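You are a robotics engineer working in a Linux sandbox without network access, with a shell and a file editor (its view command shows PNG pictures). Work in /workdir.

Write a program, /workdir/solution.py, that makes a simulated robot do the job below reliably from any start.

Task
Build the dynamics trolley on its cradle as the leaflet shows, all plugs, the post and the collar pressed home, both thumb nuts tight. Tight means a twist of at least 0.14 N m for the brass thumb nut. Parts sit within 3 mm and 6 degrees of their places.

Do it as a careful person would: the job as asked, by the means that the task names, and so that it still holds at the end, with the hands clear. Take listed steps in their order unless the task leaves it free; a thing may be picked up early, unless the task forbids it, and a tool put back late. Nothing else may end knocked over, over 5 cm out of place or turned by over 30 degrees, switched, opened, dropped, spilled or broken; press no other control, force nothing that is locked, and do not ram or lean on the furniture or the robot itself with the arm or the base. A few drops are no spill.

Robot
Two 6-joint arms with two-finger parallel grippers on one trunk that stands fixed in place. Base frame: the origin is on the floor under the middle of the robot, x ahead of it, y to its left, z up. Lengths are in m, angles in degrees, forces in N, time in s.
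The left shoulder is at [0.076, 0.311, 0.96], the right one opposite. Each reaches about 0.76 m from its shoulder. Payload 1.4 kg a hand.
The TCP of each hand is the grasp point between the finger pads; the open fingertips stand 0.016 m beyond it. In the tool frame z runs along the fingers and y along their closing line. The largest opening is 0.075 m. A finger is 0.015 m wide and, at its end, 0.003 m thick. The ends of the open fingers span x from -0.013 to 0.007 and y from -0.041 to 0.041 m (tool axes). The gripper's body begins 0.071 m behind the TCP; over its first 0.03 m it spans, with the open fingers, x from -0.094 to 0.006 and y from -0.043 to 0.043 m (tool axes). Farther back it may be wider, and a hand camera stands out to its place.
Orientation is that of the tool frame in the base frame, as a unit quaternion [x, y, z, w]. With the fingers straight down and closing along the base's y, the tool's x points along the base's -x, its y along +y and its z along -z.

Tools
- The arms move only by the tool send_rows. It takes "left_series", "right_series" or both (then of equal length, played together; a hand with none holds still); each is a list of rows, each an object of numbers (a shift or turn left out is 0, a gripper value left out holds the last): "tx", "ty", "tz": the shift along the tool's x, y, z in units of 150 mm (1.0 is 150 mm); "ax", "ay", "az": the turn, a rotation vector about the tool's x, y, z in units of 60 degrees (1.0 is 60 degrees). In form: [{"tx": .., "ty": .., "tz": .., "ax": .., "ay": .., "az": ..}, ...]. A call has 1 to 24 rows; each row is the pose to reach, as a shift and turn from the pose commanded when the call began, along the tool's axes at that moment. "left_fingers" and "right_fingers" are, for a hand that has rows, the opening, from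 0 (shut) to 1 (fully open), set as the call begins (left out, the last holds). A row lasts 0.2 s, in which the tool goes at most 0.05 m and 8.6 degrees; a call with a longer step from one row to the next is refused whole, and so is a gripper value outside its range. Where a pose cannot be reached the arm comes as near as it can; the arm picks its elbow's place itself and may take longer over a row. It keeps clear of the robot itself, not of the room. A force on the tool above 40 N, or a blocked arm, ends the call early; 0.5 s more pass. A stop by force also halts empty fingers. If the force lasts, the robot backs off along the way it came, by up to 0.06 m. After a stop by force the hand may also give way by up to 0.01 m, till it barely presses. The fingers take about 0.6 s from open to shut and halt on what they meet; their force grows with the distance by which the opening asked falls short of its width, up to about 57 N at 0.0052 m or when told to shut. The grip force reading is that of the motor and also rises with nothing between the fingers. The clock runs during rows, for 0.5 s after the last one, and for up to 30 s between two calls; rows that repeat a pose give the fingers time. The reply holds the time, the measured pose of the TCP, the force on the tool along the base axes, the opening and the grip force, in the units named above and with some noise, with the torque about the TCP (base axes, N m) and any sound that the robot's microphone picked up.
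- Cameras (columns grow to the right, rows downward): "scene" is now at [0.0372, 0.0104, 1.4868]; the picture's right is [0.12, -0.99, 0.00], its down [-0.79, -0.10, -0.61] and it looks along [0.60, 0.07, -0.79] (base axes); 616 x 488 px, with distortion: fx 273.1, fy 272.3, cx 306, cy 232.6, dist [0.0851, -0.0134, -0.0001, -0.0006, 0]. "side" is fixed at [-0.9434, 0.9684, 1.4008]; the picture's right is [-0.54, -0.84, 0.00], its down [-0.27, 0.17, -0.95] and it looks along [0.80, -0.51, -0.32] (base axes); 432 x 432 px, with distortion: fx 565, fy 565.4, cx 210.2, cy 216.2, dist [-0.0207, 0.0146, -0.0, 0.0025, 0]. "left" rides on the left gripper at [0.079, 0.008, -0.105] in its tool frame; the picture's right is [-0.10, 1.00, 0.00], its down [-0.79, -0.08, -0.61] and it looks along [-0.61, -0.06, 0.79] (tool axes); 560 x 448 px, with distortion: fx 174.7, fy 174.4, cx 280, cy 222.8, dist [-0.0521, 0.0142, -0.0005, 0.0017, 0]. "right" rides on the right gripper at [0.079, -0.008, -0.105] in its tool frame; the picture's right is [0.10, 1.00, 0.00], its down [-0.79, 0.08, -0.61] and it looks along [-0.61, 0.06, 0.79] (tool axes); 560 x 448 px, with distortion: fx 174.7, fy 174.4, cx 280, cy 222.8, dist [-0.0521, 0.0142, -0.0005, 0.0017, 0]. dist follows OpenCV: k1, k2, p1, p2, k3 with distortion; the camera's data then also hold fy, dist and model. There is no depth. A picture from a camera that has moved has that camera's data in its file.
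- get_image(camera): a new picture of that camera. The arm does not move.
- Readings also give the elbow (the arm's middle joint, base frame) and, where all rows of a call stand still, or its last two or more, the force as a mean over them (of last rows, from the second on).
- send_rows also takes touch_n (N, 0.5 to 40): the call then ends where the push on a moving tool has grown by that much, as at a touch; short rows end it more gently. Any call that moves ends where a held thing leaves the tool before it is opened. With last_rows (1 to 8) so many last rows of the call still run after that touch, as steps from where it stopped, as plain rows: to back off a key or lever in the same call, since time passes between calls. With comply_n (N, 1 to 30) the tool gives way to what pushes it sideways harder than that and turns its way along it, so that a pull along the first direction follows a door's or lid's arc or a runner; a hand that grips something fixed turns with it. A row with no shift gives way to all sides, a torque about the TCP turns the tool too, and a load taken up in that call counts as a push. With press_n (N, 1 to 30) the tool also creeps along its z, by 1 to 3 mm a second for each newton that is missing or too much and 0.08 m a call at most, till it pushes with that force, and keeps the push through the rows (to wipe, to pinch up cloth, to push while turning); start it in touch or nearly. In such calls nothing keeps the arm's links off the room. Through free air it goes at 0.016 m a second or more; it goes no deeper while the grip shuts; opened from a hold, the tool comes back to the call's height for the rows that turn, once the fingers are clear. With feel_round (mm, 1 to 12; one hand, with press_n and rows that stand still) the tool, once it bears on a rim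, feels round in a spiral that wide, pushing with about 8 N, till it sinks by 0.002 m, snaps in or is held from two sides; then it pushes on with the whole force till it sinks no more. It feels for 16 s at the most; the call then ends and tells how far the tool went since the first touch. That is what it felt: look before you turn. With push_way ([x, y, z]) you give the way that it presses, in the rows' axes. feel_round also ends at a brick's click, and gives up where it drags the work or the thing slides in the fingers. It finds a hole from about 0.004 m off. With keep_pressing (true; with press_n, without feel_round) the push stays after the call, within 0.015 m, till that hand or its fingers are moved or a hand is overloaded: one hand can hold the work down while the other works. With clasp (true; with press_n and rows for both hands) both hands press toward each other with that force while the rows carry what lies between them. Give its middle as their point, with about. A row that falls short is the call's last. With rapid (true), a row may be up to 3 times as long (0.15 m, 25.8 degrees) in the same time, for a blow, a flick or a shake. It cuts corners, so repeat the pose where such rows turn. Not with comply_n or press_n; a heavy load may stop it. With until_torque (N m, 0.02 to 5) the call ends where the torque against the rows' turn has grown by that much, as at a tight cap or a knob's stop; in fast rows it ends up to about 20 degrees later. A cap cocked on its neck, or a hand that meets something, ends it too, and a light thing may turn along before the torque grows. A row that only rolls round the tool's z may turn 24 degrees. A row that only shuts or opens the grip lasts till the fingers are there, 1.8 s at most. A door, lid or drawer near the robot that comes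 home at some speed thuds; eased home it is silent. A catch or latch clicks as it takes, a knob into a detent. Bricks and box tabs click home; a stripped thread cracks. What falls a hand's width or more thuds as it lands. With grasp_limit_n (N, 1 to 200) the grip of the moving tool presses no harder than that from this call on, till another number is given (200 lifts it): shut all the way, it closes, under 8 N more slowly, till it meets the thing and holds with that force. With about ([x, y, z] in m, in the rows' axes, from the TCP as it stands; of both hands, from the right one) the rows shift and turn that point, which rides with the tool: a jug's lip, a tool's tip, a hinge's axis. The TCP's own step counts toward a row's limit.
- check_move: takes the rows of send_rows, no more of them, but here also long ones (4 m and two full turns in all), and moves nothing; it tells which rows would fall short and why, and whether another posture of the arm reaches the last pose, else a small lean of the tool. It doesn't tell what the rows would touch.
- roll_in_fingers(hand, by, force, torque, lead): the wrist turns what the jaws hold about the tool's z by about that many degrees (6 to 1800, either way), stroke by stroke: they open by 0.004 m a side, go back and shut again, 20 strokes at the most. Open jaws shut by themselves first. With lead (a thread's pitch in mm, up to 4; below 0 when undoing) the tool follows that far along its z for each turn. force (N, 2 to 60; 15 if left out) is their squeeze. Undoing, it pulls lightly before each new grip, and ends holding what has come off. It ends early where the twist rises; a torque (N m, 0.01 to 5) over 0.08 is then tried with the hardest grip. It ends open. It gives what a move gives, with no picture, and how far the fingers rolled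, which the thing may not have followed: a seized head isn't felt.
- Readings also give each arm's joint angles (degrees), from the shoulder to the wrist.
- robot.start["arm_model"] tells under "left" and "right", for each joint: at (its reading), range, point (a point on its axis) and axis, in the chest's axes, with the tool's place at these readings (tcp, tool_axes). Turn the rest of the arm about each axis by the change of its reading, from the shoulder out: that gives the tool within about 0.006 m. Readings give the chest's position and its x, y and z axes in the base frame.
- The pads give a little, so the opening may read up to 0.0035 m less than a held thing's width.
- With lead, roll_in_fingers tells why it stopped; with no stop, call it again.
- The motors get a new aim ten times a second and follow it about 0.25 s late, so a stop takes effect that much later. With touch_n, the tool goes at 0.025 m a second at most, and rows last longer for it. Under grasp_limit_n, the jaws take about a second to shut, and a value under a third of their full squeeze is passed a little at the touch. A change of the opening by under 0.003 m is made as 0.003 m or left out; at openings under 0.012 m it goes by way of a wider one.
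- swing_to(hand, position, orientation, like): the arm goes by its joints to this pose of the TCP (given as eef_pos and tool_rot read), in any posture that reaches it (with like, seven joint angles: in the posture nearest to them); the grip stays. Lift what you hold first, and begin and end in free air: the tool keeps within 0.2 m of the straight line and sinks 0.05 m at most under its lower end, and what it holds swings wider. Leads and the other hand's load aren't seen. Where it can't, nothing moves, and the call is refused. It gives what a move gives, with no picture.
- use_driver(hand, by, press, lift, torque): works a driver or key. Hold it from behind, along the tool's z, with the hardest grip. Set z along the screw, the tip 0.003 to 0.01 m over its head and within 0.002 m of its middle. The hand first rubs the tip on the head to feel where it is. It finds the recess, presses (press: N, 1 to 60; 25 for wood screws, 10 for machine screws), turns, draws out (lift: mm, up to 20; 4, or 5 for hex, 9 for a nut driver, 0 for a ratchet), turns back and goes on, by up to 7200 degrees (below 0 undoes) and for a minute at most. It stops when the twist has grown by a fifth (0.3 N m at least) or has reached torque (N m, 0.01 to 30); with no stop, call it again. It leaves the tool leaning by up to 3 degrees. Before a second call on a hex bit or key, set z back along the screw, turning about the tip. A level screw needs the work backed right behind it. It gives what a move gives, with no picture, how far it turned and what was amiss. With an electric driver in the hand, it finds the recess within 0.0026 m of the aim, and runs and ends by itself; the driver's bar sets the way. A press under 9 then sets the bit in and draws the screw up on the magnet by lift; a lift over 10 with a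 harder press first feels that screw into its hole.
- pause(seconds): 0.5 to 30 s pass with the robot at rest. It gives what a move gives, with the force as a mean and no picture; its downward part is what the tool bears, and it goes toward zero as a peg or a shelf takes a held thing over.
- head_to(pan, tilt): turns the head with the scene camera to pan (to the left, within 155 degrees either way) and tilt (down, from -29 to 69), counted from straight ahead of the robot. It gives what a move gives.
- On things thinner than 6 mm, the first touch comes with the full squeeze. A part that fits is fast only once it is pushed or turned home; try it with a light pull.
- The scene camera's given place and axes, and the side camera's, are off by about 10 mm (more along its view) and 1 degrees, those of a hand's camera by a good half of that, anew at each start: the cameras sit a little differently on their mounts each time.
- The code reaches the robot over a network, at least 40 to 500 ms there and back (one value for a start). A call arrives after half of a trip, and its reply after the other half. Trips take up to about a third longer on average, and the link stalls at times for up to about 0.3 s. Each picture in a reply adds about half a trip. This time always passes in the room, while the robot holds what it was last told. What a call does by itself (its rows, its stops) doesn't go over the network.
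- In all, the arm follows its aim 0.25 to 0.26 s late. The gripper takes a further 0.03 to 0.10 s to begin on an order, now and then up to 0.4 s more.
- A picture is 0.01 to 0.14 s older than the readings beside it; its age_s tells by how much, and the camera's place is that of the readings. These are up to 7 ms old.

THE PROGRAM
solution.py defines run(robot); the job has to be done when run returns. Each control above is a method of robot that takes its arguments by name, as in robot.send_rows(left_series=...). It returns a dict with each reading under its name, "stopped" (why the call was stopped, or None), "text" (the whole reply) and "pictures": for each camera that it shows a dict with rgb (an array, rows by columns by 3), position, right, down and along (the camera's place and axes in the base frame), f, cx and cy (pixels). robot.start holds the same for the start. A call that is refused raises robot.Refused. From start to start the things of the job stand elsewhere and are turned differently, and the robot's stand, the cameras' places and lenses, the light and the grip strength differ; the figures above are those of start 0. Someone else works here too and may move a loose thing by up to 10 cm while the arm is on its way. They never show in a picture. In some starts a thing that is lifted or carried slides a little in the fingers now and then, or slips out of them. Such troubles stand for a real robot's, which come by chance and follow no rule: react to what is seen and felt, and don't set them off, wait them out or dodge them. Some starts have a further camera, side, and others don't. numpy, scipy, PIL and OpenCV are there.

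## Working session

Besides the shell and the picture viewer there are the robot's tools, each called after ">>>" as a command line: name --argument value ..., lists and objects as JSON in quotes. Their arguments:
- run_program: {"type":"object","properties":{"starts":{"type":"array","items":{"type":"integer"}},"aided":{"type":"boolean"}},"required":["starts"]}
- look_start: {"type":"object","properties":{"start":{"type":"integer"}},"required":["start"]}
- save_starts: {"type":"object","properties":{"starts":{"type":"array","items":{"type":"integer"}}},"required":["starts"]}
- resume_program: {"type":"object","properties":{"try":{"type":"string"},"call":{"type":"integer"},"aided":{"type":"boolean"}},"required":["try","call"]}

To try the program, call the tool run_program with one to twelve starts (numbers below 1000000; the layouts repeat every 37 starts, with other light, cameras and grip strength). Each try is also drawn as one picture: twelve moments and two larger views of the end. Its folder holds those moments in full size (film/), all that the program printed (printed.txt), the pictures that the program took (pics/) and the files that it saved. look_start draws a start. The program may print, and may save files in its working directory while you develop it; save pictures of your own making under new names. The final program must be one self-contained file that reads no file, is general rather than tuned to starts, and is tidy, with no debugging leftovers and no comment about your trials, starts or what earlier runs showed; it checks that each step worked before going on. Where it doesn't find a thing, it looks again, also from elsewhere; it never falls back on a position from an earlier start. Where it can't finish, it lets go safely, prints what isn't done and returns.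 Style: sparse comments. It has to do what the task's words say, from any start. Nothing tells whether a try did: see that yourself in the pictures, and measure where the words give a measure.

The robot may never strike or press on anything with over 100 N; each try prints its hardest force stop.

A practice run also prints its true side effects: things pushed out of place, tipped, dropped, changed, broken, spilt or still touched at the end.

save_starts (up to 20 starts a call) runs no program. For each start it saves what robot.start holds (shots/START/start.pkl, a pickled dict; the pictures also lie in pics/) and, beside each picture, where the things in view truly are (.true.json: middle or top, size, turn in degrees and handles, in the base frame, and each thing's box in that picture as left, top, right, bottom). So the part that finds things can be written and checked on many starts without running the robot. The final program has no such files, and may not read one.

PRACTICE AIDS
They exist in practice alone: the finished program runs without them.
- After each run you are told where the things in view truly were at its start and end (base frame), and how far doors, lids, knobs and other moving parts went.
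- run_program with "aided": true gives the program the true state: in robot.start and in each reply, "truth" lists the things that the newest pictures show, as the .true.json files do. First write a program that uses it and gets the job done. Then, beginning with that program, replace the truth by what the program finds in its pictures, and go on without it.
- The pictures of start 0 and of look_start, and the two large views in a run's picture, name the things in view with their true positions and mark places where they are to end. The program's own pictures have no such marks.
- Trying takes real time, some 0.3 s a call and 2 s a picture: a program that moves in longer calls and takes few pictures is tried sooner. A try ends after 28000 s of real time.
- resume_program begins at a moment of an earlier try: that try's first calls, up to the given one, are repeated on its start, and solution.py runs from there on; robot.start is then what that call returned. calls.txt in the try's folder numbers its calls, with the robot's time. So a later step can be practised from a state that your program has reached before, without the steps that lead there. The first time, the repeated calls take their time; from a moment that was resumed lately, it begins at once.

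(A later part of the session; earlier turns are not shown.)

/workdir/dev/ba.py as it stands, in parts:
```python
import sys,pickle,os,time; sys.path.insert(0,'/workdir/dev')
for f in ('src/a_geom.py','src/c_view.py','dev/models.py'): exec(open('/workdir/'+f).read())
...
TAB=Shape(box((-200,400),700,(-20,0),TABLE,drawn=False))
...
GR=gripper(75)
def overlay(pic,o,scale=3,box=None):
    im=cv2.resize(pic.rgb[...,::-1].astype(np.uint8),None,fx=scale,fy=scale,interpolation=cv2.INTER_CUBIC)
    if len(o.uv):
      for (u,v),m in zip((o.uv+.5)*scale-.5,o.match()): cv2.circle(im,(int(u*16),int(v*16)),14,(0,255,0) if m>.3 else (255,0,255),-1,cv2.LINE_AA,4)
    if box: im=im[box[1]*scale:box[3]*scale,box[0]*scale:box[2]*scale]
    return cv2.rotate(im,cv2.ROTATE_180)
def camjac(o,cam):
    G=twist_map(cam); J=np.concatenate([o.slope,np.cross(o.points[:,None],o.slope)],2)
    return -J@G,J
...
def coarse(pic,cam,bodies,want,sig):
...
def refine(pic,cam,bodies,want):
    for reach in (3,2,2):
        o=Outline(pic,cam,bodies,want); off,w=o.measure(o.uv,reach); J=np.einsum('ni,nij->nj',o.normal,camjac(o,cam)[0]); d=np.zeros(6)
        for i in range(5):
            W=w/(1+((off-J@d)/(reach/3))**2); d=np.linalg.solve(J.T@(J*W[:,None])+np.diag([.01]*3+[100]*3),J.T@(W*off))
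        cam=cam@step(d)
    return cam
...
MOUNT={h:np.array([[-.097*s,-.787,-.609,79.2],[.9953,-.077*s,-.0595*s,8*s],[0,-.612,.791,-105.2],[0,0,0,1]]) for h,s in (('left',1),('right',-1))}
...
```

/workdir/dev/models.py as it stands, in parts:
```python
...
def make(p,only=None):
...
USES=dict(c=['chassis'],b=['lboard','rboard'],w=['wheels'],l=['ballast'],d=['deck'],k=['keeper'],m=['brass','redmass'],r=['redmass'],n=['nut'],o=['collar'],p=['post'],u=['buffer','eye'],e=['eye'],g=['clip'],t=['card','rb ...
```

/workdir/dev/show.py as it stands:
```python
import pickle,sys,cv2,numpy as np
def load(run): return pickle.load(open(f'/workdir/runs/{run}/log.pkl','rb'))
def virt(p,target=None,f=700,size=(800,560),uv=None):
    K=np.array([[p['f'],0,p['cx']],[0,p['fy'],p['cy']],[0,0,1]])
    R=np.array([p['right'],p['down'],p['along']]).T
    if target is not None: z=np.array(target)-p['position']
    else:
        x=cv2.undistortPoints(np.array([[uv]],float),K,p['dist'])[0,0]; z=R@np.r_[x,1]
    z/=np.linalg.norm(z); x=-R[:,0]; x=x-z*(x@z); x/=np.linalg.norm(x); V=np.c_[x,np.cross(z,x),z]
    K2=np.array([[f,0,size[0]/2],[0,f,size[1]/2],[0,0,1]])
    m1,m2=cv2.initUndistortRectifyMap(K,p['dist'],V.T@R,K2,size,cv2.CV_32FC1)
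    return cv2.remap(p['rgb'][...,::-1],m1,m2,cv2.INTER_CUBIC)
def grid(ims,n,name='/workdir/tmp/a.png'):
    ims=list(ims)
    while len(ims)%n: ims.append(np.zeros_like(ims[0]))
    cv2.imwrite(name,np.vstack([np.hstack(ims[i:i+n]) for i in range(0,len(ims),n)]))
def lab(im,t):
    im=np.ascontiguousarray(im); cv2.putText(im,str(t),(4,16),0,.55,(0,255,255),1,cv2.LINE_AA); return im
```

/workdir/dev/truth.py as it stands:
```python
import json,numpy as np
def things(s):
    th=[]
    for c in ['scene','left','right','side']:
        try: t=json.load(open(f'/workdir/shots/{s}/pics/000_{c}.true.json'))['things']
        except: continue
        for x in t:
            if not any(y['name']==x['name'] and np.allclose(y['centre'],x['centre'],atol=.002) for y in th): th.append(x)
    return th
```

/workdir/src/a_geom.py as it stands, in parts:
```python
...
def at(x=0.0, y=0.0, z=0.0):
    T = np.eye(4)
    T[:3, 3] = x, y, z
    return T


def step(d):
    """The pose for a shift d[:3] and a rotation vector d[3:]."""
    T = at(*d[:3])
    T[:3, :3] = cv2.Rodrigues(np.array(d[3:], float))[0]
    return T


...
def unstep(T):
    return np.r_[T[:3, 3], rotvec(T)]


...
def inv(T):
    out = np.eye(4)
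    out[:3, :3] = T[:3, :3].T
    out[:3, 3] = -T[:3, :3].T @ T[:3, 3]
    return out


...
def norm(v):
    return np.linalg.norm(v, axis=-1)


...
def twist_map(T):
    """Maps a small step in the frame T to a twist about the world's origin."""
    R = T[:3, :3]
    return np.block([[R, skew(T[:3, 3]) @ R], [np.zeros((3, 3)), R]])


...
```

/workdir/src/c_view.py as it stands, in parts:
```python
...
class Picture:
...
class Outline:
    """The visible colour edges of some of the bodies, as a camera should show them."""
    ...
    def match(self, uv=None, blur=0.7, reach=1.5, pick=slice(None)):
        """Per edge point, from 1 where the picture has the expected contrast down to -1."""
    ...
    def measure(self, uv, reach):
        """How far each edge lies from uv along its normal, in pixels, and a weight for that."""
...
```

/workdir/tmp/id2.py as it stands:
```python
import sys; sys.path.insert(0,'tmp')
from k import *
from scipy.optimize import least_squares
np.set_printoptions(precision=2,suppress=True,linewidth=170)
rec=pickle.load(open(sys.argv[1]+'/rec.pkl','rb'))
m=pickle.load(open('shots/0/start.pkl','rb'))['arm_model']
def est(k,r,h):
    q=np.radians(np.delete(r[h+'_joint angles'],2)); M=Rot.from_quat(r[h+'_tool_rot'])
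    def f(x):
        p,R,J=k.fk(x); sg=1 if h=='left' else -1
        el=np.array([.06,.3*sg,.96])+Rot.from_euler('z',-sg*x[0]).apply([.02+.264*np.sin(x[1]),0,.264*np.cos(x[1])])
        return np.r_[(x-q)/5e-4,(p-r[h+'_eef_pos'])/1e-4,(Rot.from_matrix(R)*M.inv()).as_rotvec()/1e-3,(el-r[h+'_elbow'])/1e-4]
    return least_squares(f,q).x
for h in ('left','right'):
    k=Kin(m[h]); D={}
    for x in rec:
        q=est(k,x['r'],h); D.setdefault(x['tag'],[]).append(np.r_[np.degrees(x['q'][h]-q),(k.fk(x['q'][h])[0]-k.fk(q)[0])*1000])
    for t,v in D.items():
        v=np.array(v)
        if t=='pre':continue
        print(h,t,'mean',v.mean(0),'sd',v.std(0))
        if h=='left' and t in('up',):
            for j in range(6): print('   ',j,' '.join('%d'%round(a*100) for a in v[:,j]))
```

```bash
cd /workdir; cat > dev/ba2.py <<'E'
import sys; sys.path.insert(0,'/workdir/dev')
from ba import *
import scipy.sparse as sp
P,B,V=pickle.load(open(sys.argv[1],'rb')); B=[list(b) for b in B]
import models_over; P={**globals()['P'],**P,**models_over.OVER} if len(sys.argv)>4 else P
FIX=set('b_h l_x l_y l_z d_x d_y k_z m_h r_h n_h o_h w_r m_r k_l t_h c_bl c_bw c_pr'.split())
names=[n for n in P if n not in FIX]; pics=[Picture(v[2]) for v in V]
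for it,reach in enumerate(eval(sys.argv[3])):
    M=make(P); dV={}
    for n in names:
        us=USES[n[0]]+(['eye','buffer','clip'] if n=='c_es' else [])
        for k,c in make({**P,n:P[n]+.01},us).items():
            d=(c-M[k].corners)*100
            if np.abs(d).max()>1e-6: dV.setdefault(k,[]).append((names.index(n),d))
    nb,nv,ns=len(B)*6,len(V)*6,len(names); N=nb+nv+ns; Js=[];offs=[];ws=[];ms=[]
    for vi,(v,pic) in enumerate(zip(V,pics)):
        bod=lambda cam:[(M[n],T) for n,T in B]+[(TAB,at(440,0,740)),(GR,cam@inv(MOUNT[v[1]]))]
        want=range(len(B))
        if reach>=4:
            w2=[0] if v[0]<13 else want
            c0=pic.stated@inv(pics[0].stated)@V[0][3] if v[0]<13 and vi else v[3]
            cs=[refine(pic,coarse(pic,c,bod(c),w2,[5,5,5,.03,.03,.03])[0],bod(c),w2) for c in (v[3],c0)]
            v[3]=max(cs,key=lambda c:Outline(pic,c,bod(c),w2).match().mean())
        o=Outline(pic,v[3],bod(v[3]),want); off,w=o.measure(o.uv,min(reach,3)); Jc,Jw=camjac(o,v[3]); ms.append(o.match().mean())
        J=np.zeros((len(off),N)); J[:,nb+vi*6:nb+vi*6+6]=np.einsum('ni,nij->nj',o.normal,Jc); Jw=np.einsum('ni,nij->nj',o.normal,Jw)
        for b,(n,T) in enumerate(B):
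            m=np.flatnonzero(o.body==b); J[m,b*6:b*6+6]=Jw[m]@twist_map(T); S=M[n]; k=o.index[m]
            for j,d in dV.get(n,[]):
                dp=d[S.ends[k,0]]*(1-S.share[k])+d[S.ends[k,1]]*S.share[k]; J[m,nb+nv+j]=(Jw[m,:3]*(dp@T[:3,:3].T)).sum(1)
        w=w*(norm(o.points-v[3][:3,3])<380)
        Js.append(sp.csr_matrix(J));offs.append(off);ws.append(w)
    J=sp.vstack(Js).tocsr();off=np.concatenate(offs);w=np.concatenate(ws)
    pri=np.full(N,.05); pri[nb+nv:]=3
    for b,(n,T) in enumerate(B):
        pri[b*6:b*6+6]=[1,1,1e9,1e12,1e12,1e3] if n!='keeper' else [1,1e9,1,1e12,1e3,1e12]
        if n in('brass','redmass','nut','collar','post'): pri[b*6+5]=1e12
    pri[:6]=1e12
    d=np.zeros(N)
    for i in range(6):
        W=w/(1+((off-J@d)/(reach/4))**2); H=(J.T@sp.diags(W)@J).toarray(); d=np.linalg.solve(H+np.diag(pri),J.T@(W*off))
    for b in range(len(B)): B[b][1]=B[b][1]@step(d[b*6:b*6+6])
    for vi,v in enumerate(V): v[3]=v[3]@step(d[nb+vi*6:nb+vi*6+6])
    for j,n in enumerate(names): P[n]+=d[nb+nv+j]
    print(it,'match %.3f min %.2f'%(np.mean(ms),min(ms)),'res %.3f'%np.sqrt((W*(off-J@d)**2).sum()/W.sum()))
pickle.dump((P,B,V),open(sys.argv[2],'wb'))
print(' '.join('%s=%.1f%s'%(n,P[n],'?' if H[nb+nv+j,nb+nv+j]<5 else '') for j,n in enumerate(names)))
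for n,T in B:
    ref=B[1][1] if T[1,3]>100 else B[2][1]; d=unstep(inv(ref)@T if 'board' not in n else T); print(n,d[:3],'%.1f'%np.degrees(d[5]),end='; ')
M=make(P)
def ov(i,box):
    vi=[v[0] for v in V].index(i); v=V[vi]; o=Outline(pics[vi],v[3],[(M[n],T) for n,T in B]+[(TAB,at(440,0,740)),(GR,v[3]@inv(MOUNT[v[1]]))],range(len(B)),3)
    return lab(overlay(pics[vi],o,3,box),i)
grid([ov(i,(130,30,430,200)) for i in (0,5,13,19,29,37)],2)
E
echo "OVER={}" > dev/models_over.py; time python3 dev/ba2.py tmp/ba0.pkl tmp/ba1.pkl "[4,4,3,4,3,2,2,2]"
```

```text
0 match 0.471 min 0.30 res 0.532
1 match 0.526 min 0.32 res 0.484
2 match 0.566 min 0.38 res 0.418
3 match 0.601 min 0.46 res 0.450
4 match 0.628 min 0.48 res 0.392
5 match 0.638 min 0.49 res 0.312
6 match 0.639 min 0.49 res 0.310
7 match 0.640 min 0.49 res 0.309
c_Lo=130.4 c_Li=110.6 c_W=29.0 c_H=50.9 c_eh=120.6 c_es=9.0 c_b1=76.0 c_b2=101.1 c_hb=49.4 c_st=52.3 c_hs=83.1 c_hp=65.3 c_hf=39.0 c_pl=148.3 c_pw=58.8 c_ph=15.6 c_lug=45.3 c_lh=39.4 c_lw=36.7 c_cf=35.3 c_sb=43.0 c_sw=3.4 c_hr=2.7 c_wt=4.8 c_ax=88.4 c_sr=3.0 c_lx=7.6 c_kw=24.7 c_kl=130.5 c_el=139.3 c_ew=14.7? b_x=125.8 b_y=140.9 b_hs=12.5 b_hr=3.4 b_kx=83.5 b_k1=-105.5 b_k2=-45.3 w_o=43.9 w_i=36.6 w_d=19.9 w_a=2.4 w_hr=5.0? w_hy=31.0? d_t=6.4 d_br=12.8 d_bh=13.8 d_hr=4.0 d_sx=52.1 d_sr=3.3 d_gx=-90.5 d_gl=9.9 d_gw=19.9 d_gh=11.0 d_gs=9.0 d_gr=2.5 k_x=19.6 k_y=8.1 k_p=12.4 k_r=1.0 m_i=6.6 n_r=11.0 n_i=3.5 o_r=12.0 o_i=6.5 p_r=5.3 p_h=46.6? u_x=8.7 u_y=15.5 u_z=17.6 u_k0=18.1 u_k1=27.0 u_kr=7.8 u_kz=9.0 u_sr=3.8 e_c=-14.0? e_r=7.0? e_z=9.0? g_x=9.6 g_y=13.8 g_z=15.5 g_fx=14.7 g_fy=7.1 g_h=31.8 g_fz=12.1? t_x=45.1 t_n=20.3 t_d=25.9 t_rx=29.9 t_ry=9.1? t_rh=12.1
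chassis [-322.6   41.6    0. ] 2.9; lboard [404.4 363.5 740. ] -89.8; rboard [ 387.  -273.1  740. ] -92.9; deck [  0.1 100.9  32. ] -0.3; ballast [-60.2  35.8  22. ] -0.3; wheels [-76.5 -75.4  45. ] -0.0; wheels [  2.3 -75.5  45. ] -0.0; card [ -0.4 110.6  22. ] -0.0; clip [-85.9  45.3  22. ] -0.1; eye [-5.6 45.3 22. ] -0.5; buffer [64.9 45.5 22. ] 0.0; brass [-80.9 -25.3  32. ] -0.1; brass [ -0.7 -25.3  32. ] -0.1; redmass [ 79.8 -25.1  32. ] -0.1; nut [ -86.4 -100.5   22. ] -0.1; nut [ -20.9 -100.4   22. ] -0.1; collar [  34.4 -100.5   22. ] -0.1; post [  84.6 -101.    22. ] -0.1; keeper [ 136.4 -150.6    9. ] -108.7; keeper [144.  -53.3   9. ] -60.0; 
real	1m15.300s
user	1m49.237s
sys	0m4.726s
```

View /workdir/tmp/a.png

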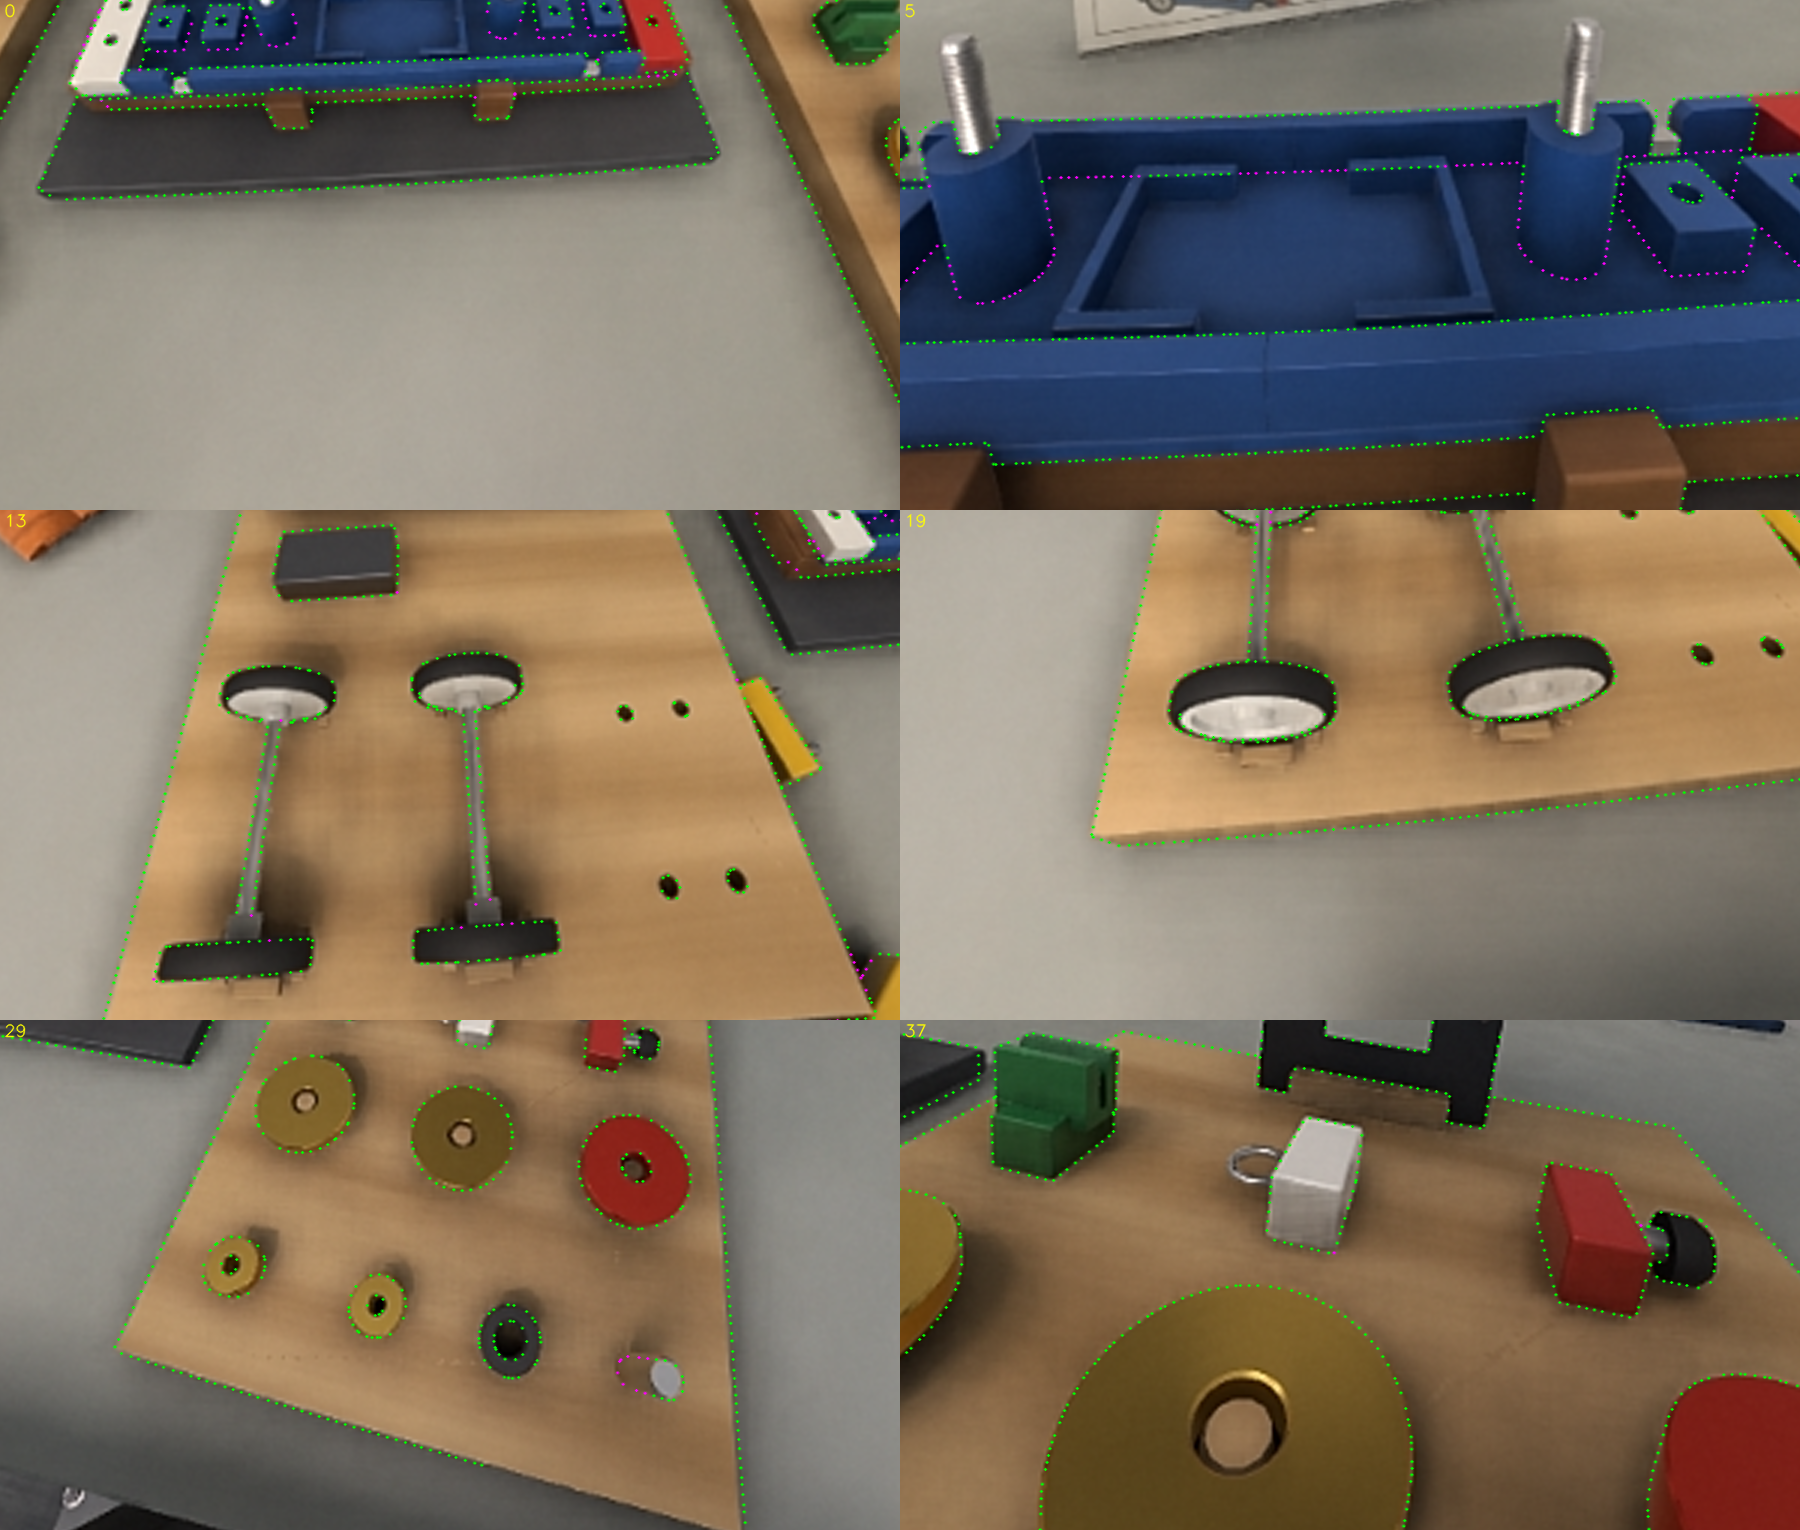

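```bash
cd /workdir; ls; wc -l src/*.py dev/*.py tmp/k.py tmp/id2.py
```

```text
dev
pics
runs
shots
solution.py
src
start0
tmp
  203 src/a_geom.py
  124 src/c_view.py
   58 dev/ba.py
   53 dev/ba2.py
   37 dev/ex.py
   49 dev/models.py
    1 dev/models_over.py
   18 dev/show.py
    9 dev/truth.py
   49 tmp/k.py
   23 tmp/id2.py
  624 total
```

```bash
cd /workdir; cat src/a_geom.py src/c_view.py
```

```text
"""Builds the dynamics trolley. Lengths are in mm, poses are 4 x 4 matrices."""
import itertools

import cv2
import numpy as np
from scipy.spatial import ConvexHull
from scipy.spatial.transform import Rotation

EX, EY, EZ = np.eye(3)
HANDS = ('left', 'right')


def at(x=0.0, y=0.0, z=0.0):
    T = np.eye(4)
    T[:3, 3] = x, y, z
    return T


def step(d):
    """The pose for a shift d[:3] and a rotation vector d[3:]."""
    T = at(*d[:3])
    T[:3, :3] = cv2.Rodrigues(np.array(d[3:], float))[0]
    return T


def rotvec(R):
    w = np.array([R[2, 1] - R[1, 2], R[0, 2] - R[2, 0], R[1, 0] - R[0, 1]]) / 2
    s, c = np.linalg.norm(w), (R[0, 0] + R[1, 1] + R[2, 2] - 1) / 2
    if s > 1e-6:
        return w * np.arctan2(s, c) / s
    return w if c > 0 else Rotation.from_matrix(R[:3, :3]).as_rotvec()


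def unstep(T):
    return np.r_[T[:3, 3], rotvec(T)]


def turn(axis, degrees):
    return step(np.r_[0, 0, 0, np.asarray(axis) * np.radians(degrees)])


def inv(T):
    out = np.eye(4)
    out[:3, :3] = T[:3, :3].T
    out[:3, 3] = -T[:3, :3].T @ T[:3, 3]
    return out


def apply(T, points):
    return np.asarray(points) @ T[:3, :3].T + T[:3, 3]


def blend(A, B, share):
    return A @ step(unstep(inv(A) @ B) * share)


def angle(A, B):
    return np.degrees(np.linalg.norm(rotvec(A[:3, :3].T @ B[:3, :3])))


def norm(v):
    return np.linalg.norm(v, axis=-1)


def unit(v):
    return v / np.maximum(norm(v)[..., None], 1e-12)


def skew(v):
    return np.array([[0, -v[2], v[1]], [v[2], 0, -v[0]], [-v[1], v[0], 0]])


def twist_map(T):
    """Maps a small step in the frame T to a twist about the world's origin."""
    R = T[:3, :3]
    return np.block([[R, skew(T[:3, 3]) @ R], [np.zeros((3, 3)), R]])


class Solid:
    """A convex piece of one colour. Colour None hides what lies behind it."""

    def __init__(self, corners, colour, drawn=True, hard=True):
        self.corners = np.array(corners, float)
        self.colour = colour
        self.drawn = drawn and colour is not None
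        self.hard = hard
        self.hull = ConvexHull(self.corners)
        eq = self.hull.equations
        self.planes = eq[np.unique(eq.round(5) + 0.0, axis=0, return_index=True)[1]]

    def edges(self):
        """Corner pairs with the normals of the two faces that meet there."""
        hull = self.hull
        for a, (simplex, others) in enumerate(zip(hull.simplices, hull.neighbors)):
            for k, b in enumerate(others):
                n, m = hull.equations[a, :3], hull.equations[b, :3]
                if a < b and n @ m < 0.9999:
                    yield simplex[k - 1], simplex[k - 2], n, m


def box(x, y, z, colour, **kw):
    """Each extent is a pair of bounds or a half width."""
    spans = [(-s, s) if np.isscalar(s) else s for s in (x, y, z)]
    return Solid(list(itertools.product(*spans)), colour, **kw)


def rod(axis, centre, span, radius, colour, tip=None, **kw):
    """A cylinder or cone along axis 0, 1 or 2; centre gives the two other coordinates."""
    a = np.linspace(0, 2 * np.pi, 32 if radius > 8 else 20, endpoint=False)
    ring = np.c_[np.cos(a), np.sin(a)]
    ends = zip(span, (radius, radius if tip is None else tip))
    return Solid(np.vstack([np.insert(ring * r + centre, axis, h, 1) for h, r in ends]), colour, **kw)


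def hole(x, y, z, radius, colour):
    return rod(2, (x, y), (z - 0.1, z + 0.05), radius, colour, hard=False)


class Shape:
    def __init__(self, *solids):
        self.solids = solids
        self.corners = np.vstack([s.corners for s in solids])
        self.low = np.array([s.corners.min(0) for s in solids])
        self.high = np.array([s.corners.max(0) for s in solids])
        self.centres = (self.low + self.high) / 2
        self.radii = norm(self.high - self.low) / 2
        self.centre = (self.low.min(0) + self.high.max(0)) / 2
        self.radius = norm(self.corners - self.centre).max()
        self.colours = np.array([s.colour or (-1, -1, -1) for s in solids], float)
        rows, first = [], 0
        for k, s in enumerate(solids):
            for i, j, n, m in s.edges() if s.drawn else ():
                length = norm(s.corners[j] - s.corners[i])
                count = int(length / 0.9) + 1
                t = (np.arange(count) + 0.5) / count
                rows.append(np.c_[t, np.tile(np.r_[first + i, first + j, k, length / count, n, m], (count, 1))])
            first += len(s.corners)
        rows = np.vstack(rows) if rows else np.zeros((0, 11))
        self.share, self.ends, self.owner = rows[:, :1], rows[:, 1:3].astype(int), rows[:, 3].astype(int)
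        self.length, self.faces = rows[:, 4], rows[:, 5:].reshape(-1, 2, 3)
        a, b = self.corners[self.ends.T]
        self.points, self.tangents = a + (b - a) * self.share, unit(b - a)
        self._skin = None

    def skin(self):
        """Points on the surface, for clearance checks."""
        if self._skin is None:
            points = []
            for s in self.solids:
                for tri in s.corners[s.hull.simplices] if s.hard else ():
                    n = int(norm(tri - np.roll(tri, 1, 0)).max() / 2.5) + 1
                    w = np.array([(i, j, n - i - j) for i in range(n + 1) for j in range(n + 1 - i)]) / n
                    points.append(w @ tri)
            points = np.vstack([s.corners for s in self.solids if s.hard] + points)
            self._skin = points[np.unique(np.round(points / 2.5) + 0.0, axis=0, return_index=True)[1]]
        return self._skin

    def distance(self, points, limit):
        """A lower bound of the least distance from the points to the shape, at most limit."""
        points = points[norm(points - self.centre) < self.radius + limit]
        if not len(points):
            return limit
        best = limit
        near = (self.low - limit < points.max(0)).all(1) & (self.high + limit > points.min(0)).all(1)
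        for k in np.flatnonzero(near):
            s = self.solids[k]
            if s.hard:
                gap = np.maximum(self.low[k] - points, points - self.high[k])
                gap = norm(np.maximum(gap, 0)) + np.minimum(gap.max(1), 0)
                close = gap < best
                if close.any():
                    inner = (points[close] @ s.planes[:, :3].T + s.planes[:, 3]).max(1)
                    best = min(best, np.maximum(inner, gap[close]).min())
        return best


def cast(origin, rays, bodies):
    """For each ray the first hit among (shape, pose) pairs: body, solid and colour."""
    depth = np.full(len(rays), np.inf)
    body, solid = np.full((2, len(rays)), -1)
    colour = np.full((len(rays), 3), -1.0)
    for b, (shape, T) in enumerate(bodies):
        o = (origin - T[:3, 3]) @ T[:3, :3]
        c = shape.centre - o
        chosen = np.arange(len(rays))
        if c @ c > shape.radius ** 2:
            chosen = np.flatnonzero(rays @ (T[:3, :3] @ c) > np.sqrt(c @ c - shape.radius ** 2))
            if not len(chosen):
                continue
        d = rays[chosen] @ T[:3, :3]
        c = shape.centres - o
        reach = (c * c).sum(1) - shape.radii ** 2
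        near = c @ d.T > np.where(reach > 0, np.sqrt(np.abs(reach)), -np.inf)[:, None]
        for k in np.flatnonzero(near.any(1)):
            planes = shape.solids[k].planes
            rate = planes[:, :3] @ d[near[k]].T
            t = -(planes[:, :3] @ o + planes[:, 3])[:, None] / np.where(rate == 0, 1e-12, rate)
            enter = np.where(rate < 0, t, -np.inf).max(0)
            i = chosen[near[k]]
            hit = (enter > 0) & (enter < np.where(rate < 0, np.inf, t).min(0)) & (enter < depth[i])
            i = i[hit]
            depth[i], body[i], solid[i], colour[i] = enter[hit], b, k, shape.colours[k]
    return body, solid, colour
def tone(rgb):
    """Log brightness and two log colour ratios; their differences ignore exposure and tint."""
    log = np.log(rgb + np.float32(14))
    return log @ np.array([[0.2, 0.9, -0.45], [0.25, -0.9, -0.45], [0.1, 0, 0.9]], np.float32)


def lookup(image, uv):
    flat = np.asarray(uv, np.float32).reshape(-1, 2)
    padded = np.zeros((len(flat) // 512 * 512 + 512, 2), np.float32)
    padded[:len(flat)] = flat
    out = cv2.remap(image, padded.reshape(-1, 512, 2), None, cv2.INTER_LINEAR, borderMode=cv2.BORDER_REPLICATE)
    return out.reshape(len(padded), -1)[:len(flat)].reshape(uv.shape[:-1] + (-1,))


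class Picture:
    def __init__(self, data):
        self.rgb = np.asarray(data['rgb'], np.float32)
        self.f = np.array([data['f'], data.get('fy', data['f'])])
        self.middle = np.array([data['cx'], data['cy']])
        self.dist = np.array(data.get('dist', np.zeros(5)), float)
        self.size = np.array(self.rgb.shape[1::-1])
        self.stated = at(*np.array(data['position']) * 1000)
        self.stated[:3, :3] = Rotation.from_matrix(np.c_[data['right'], data['down'], data['along']]).as_matrix()
        self._tones = {}

    def tones(self, blur):
        if blur not in self._tones:
            self._tones[blur] = tone(cv2.GaussianBlur(self.rgb, (0, 0), blur))
        return self._tones[blur]

    def project(self, points):
        """Pixels of points in the camera's frame."""
        z = np.maximum(points[..., 2], 1e-3)
        x, y = np.clip(points[..., 0] / z, -3, 3), np.clip(points[..., 1] / z, -3, 3)
        k1, k2, p1, p2, k3 = self.dist
        r2 = x * x + y * y
        s = np.minimum(r2, 5.0 if self.f[0] < 200 else 2.6)
        gain = 1 + s * (k1 + s * (k2 + s * k3))
        u = x * gain + 2 * p1 * x * y + p2 * (r2 + 2 * x * x)
        v = y * gain + 2 * p2 * x * y + p1 * (r2 + 2 * y * y)
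        return np.stack([u, v], -1) * self.f + self.middle

    def rays(self, uv):
        K = np.array([[self.f[0], 0, self.middle[0]], [0, self.f[1], self.middle[1]], [0, 0, 1]])
        xy = cv2.undistortPoints(np.asarray(uv, float).reshape(-1, 1, 2), K, self.dist)[:, 0]
        return unit(np.c_[xy, np.ones(len(xy))])

    def slopes(self, camera, points):
        """Pixels of world points, and their change with a shift of the points."""
        local = apply(inv(camera), points)
        uv = self.project(local)
        return uv, np.stack([self.project(local + 0.01 * e) - uv for e in camera[:3, :3]], -1) * 100

    def inside(self, uv, margin=3):
        return ((uv > margin) & (uv < self.size - 1 - margin)).all(-1)


class Outline:
    """The visible colour edges of some of the bodies, as a camera should show them."""

    def __init__(self, picture, camera, bodies, wanted, spacing=2.0, width=1.6):
        eye, back = camera[:3, 3], inv(camera)
        parts = []
        for b in wanted:
            shape, T = bodies[b]
            sight = shape.points - apply(inv(T), eye)
            facing = np.einsum('nkj,nj->nk', shape.faces, sight) < 0
            k = np.flatnonzero(facing[:, 0] != facing[:, 1])
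            local = apply(back @ T, shape.points[k])
            seen = (local[:, 2] > 15) & picture.inside(picture.project(local))
            k, local = k[seen], local[seen]
            ahead = picture.project(local + 0.01 * shape.tangents[k] @ (back @ T)[:3, :3].T)
            run = np.cumsum(norm(ahead - picture.project(local)) * 100 * shape.length[k]) / spacing
            k = k[np.diff(np.floor(run), prepend=0) > 0]
            out = unit(np.cross(shape.tangents[k], sight[k]))
            out *= np.sign((out * shape.faces[k].sum(1)).sum(1))[:, None]
            R = T[:3, :3].T
            parts.append((np.full(len(k), b), k, shape.owner[k], apply(T, shape.points[k]), shape.tangents[k] @ R, out @ R))
        body, index, owner, points, tangents, out = map(np.concatenate, zip(*parts))
        uv, slope = picture.slopes(camera, points)
        along = unit(np.einsum('nij,nj->ni', slope, tangents))
        normal = np.c_[-along[:, 1], along[:, 0]]
        rate = np.einsum('ni,nij,nj->n', normal, slope, out)
        normal *= np.sign(rate)[:, None]
        offsets = np.array([-width, -0.4, 0.4, width])[:, None, None] / np.maximum(np.abs(rate), 0.05)[:, None]
        hit, solid, colour = cast(eye, unit(points + offsets * out - eye).reshape(-1, 3), bodies)
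        hit, solid, colour = hit.reshape(4, -1), solid.reshape(4, -1), colour.reshape(4, -1, 3)
        inner, outer = 0.4 * colour[0] + 0.6 * colour[1], 0.6 * colour[2] + 0.4 * colour[3]
        keep = (hit[1] == body) & (solid[1] == owner) & (colour[:, :, 0] >= 0).all(0)
        keep &= norm(tone(np.abs(colour[2])) - tone(np.abs(colour[1]))) > 0.12
        self.picture = picture
        self.body, self.index, self.points = body[keep], index[keep], points[keep]
        self.uv, self.slope, self.normal = uv[keep], slope[keep], normal[keep]
        self.inner, self.outer, self.behind = inner[keep], outer[keep], hit[2][keep]
        self.contrast = tone(self.outer) - tone(self.inner)

    def match(self, uv=None, blur=0.7, reach=1.5, pick=slice(None)):
        """Per edge point, from 1 where the picture has the expected contrast down to -1."""
        uv = self.uv[pick] if uv is None else uv
        tones, shift, wanted = self.picture.tones(blur), self.normal[pick] * reach, self.contrast[pick]
        found = lookup(tones, uv + shift) - lookup(tones, uv - shift)
        wanted = wanted.astype(np.float32)
        agree = np.einsum('...i,...i->...', found, wanted)
        return 2 * agree / (np.einsum('...i,...i->...', found, found) + (wanted ** 2).sum(-1) + 0.004)

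    def measure(self, uv, reach):
        """How far each edge lies from uv along its normal, in pixels, and a weight for that."""
        s = np.arange(-reach - 1.0, reach + 1.01, 0.5)
        side = np.c_[self.normal[:, 1], -self.normal[:, 0]][:, None] * 0.7
        line = uv[:, None] + s[:, None] * self.normal[:, None]
        rgb = sum(lookup(self.picture.rgb, line + k * side) for k in (-1, 0, 1)) / 3
        change = self.outer - self.inner
        grey = unit(self.outer + self.inner)
        way = change - 0.6 * grey * (change * grey).sum(1, keepdims=True)
        profile = np.einsum('nsc,nc->ns', rgb, way / (way * change).sum(1, keepdims=True))
        rise = profile[:, 2:] - profile[:, :-2]
        mid = rise[:, 1:-1]
        peak = (mid >= rise[:, :-2]) & (mid >= rise[:, 2:])
        k = np.argmax(peak * np.minimum(mid, 0.6) * np.exp(-0.5 * (s[2:-2] / reach) ** 2), 1)
        n = np.arange(len(k))
        a, b, c = rise[n, k], rise[n, k + 1], rise[n, k + 2]
        offset = s[k + 2] + 0.25 * np.clip((a - c) / np.minimum(a - 2 * b + c, -1e-6), -1, 1)
        weight = peak[n, k] * np.clip(b / 0.2, 0, 1) * np.clip(b * norm(change) / 14, 0, 1)
        return offset, weight * np.clip(self.match(uv + offset[:, None] * self.normal) * 2, 0, 1)
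```

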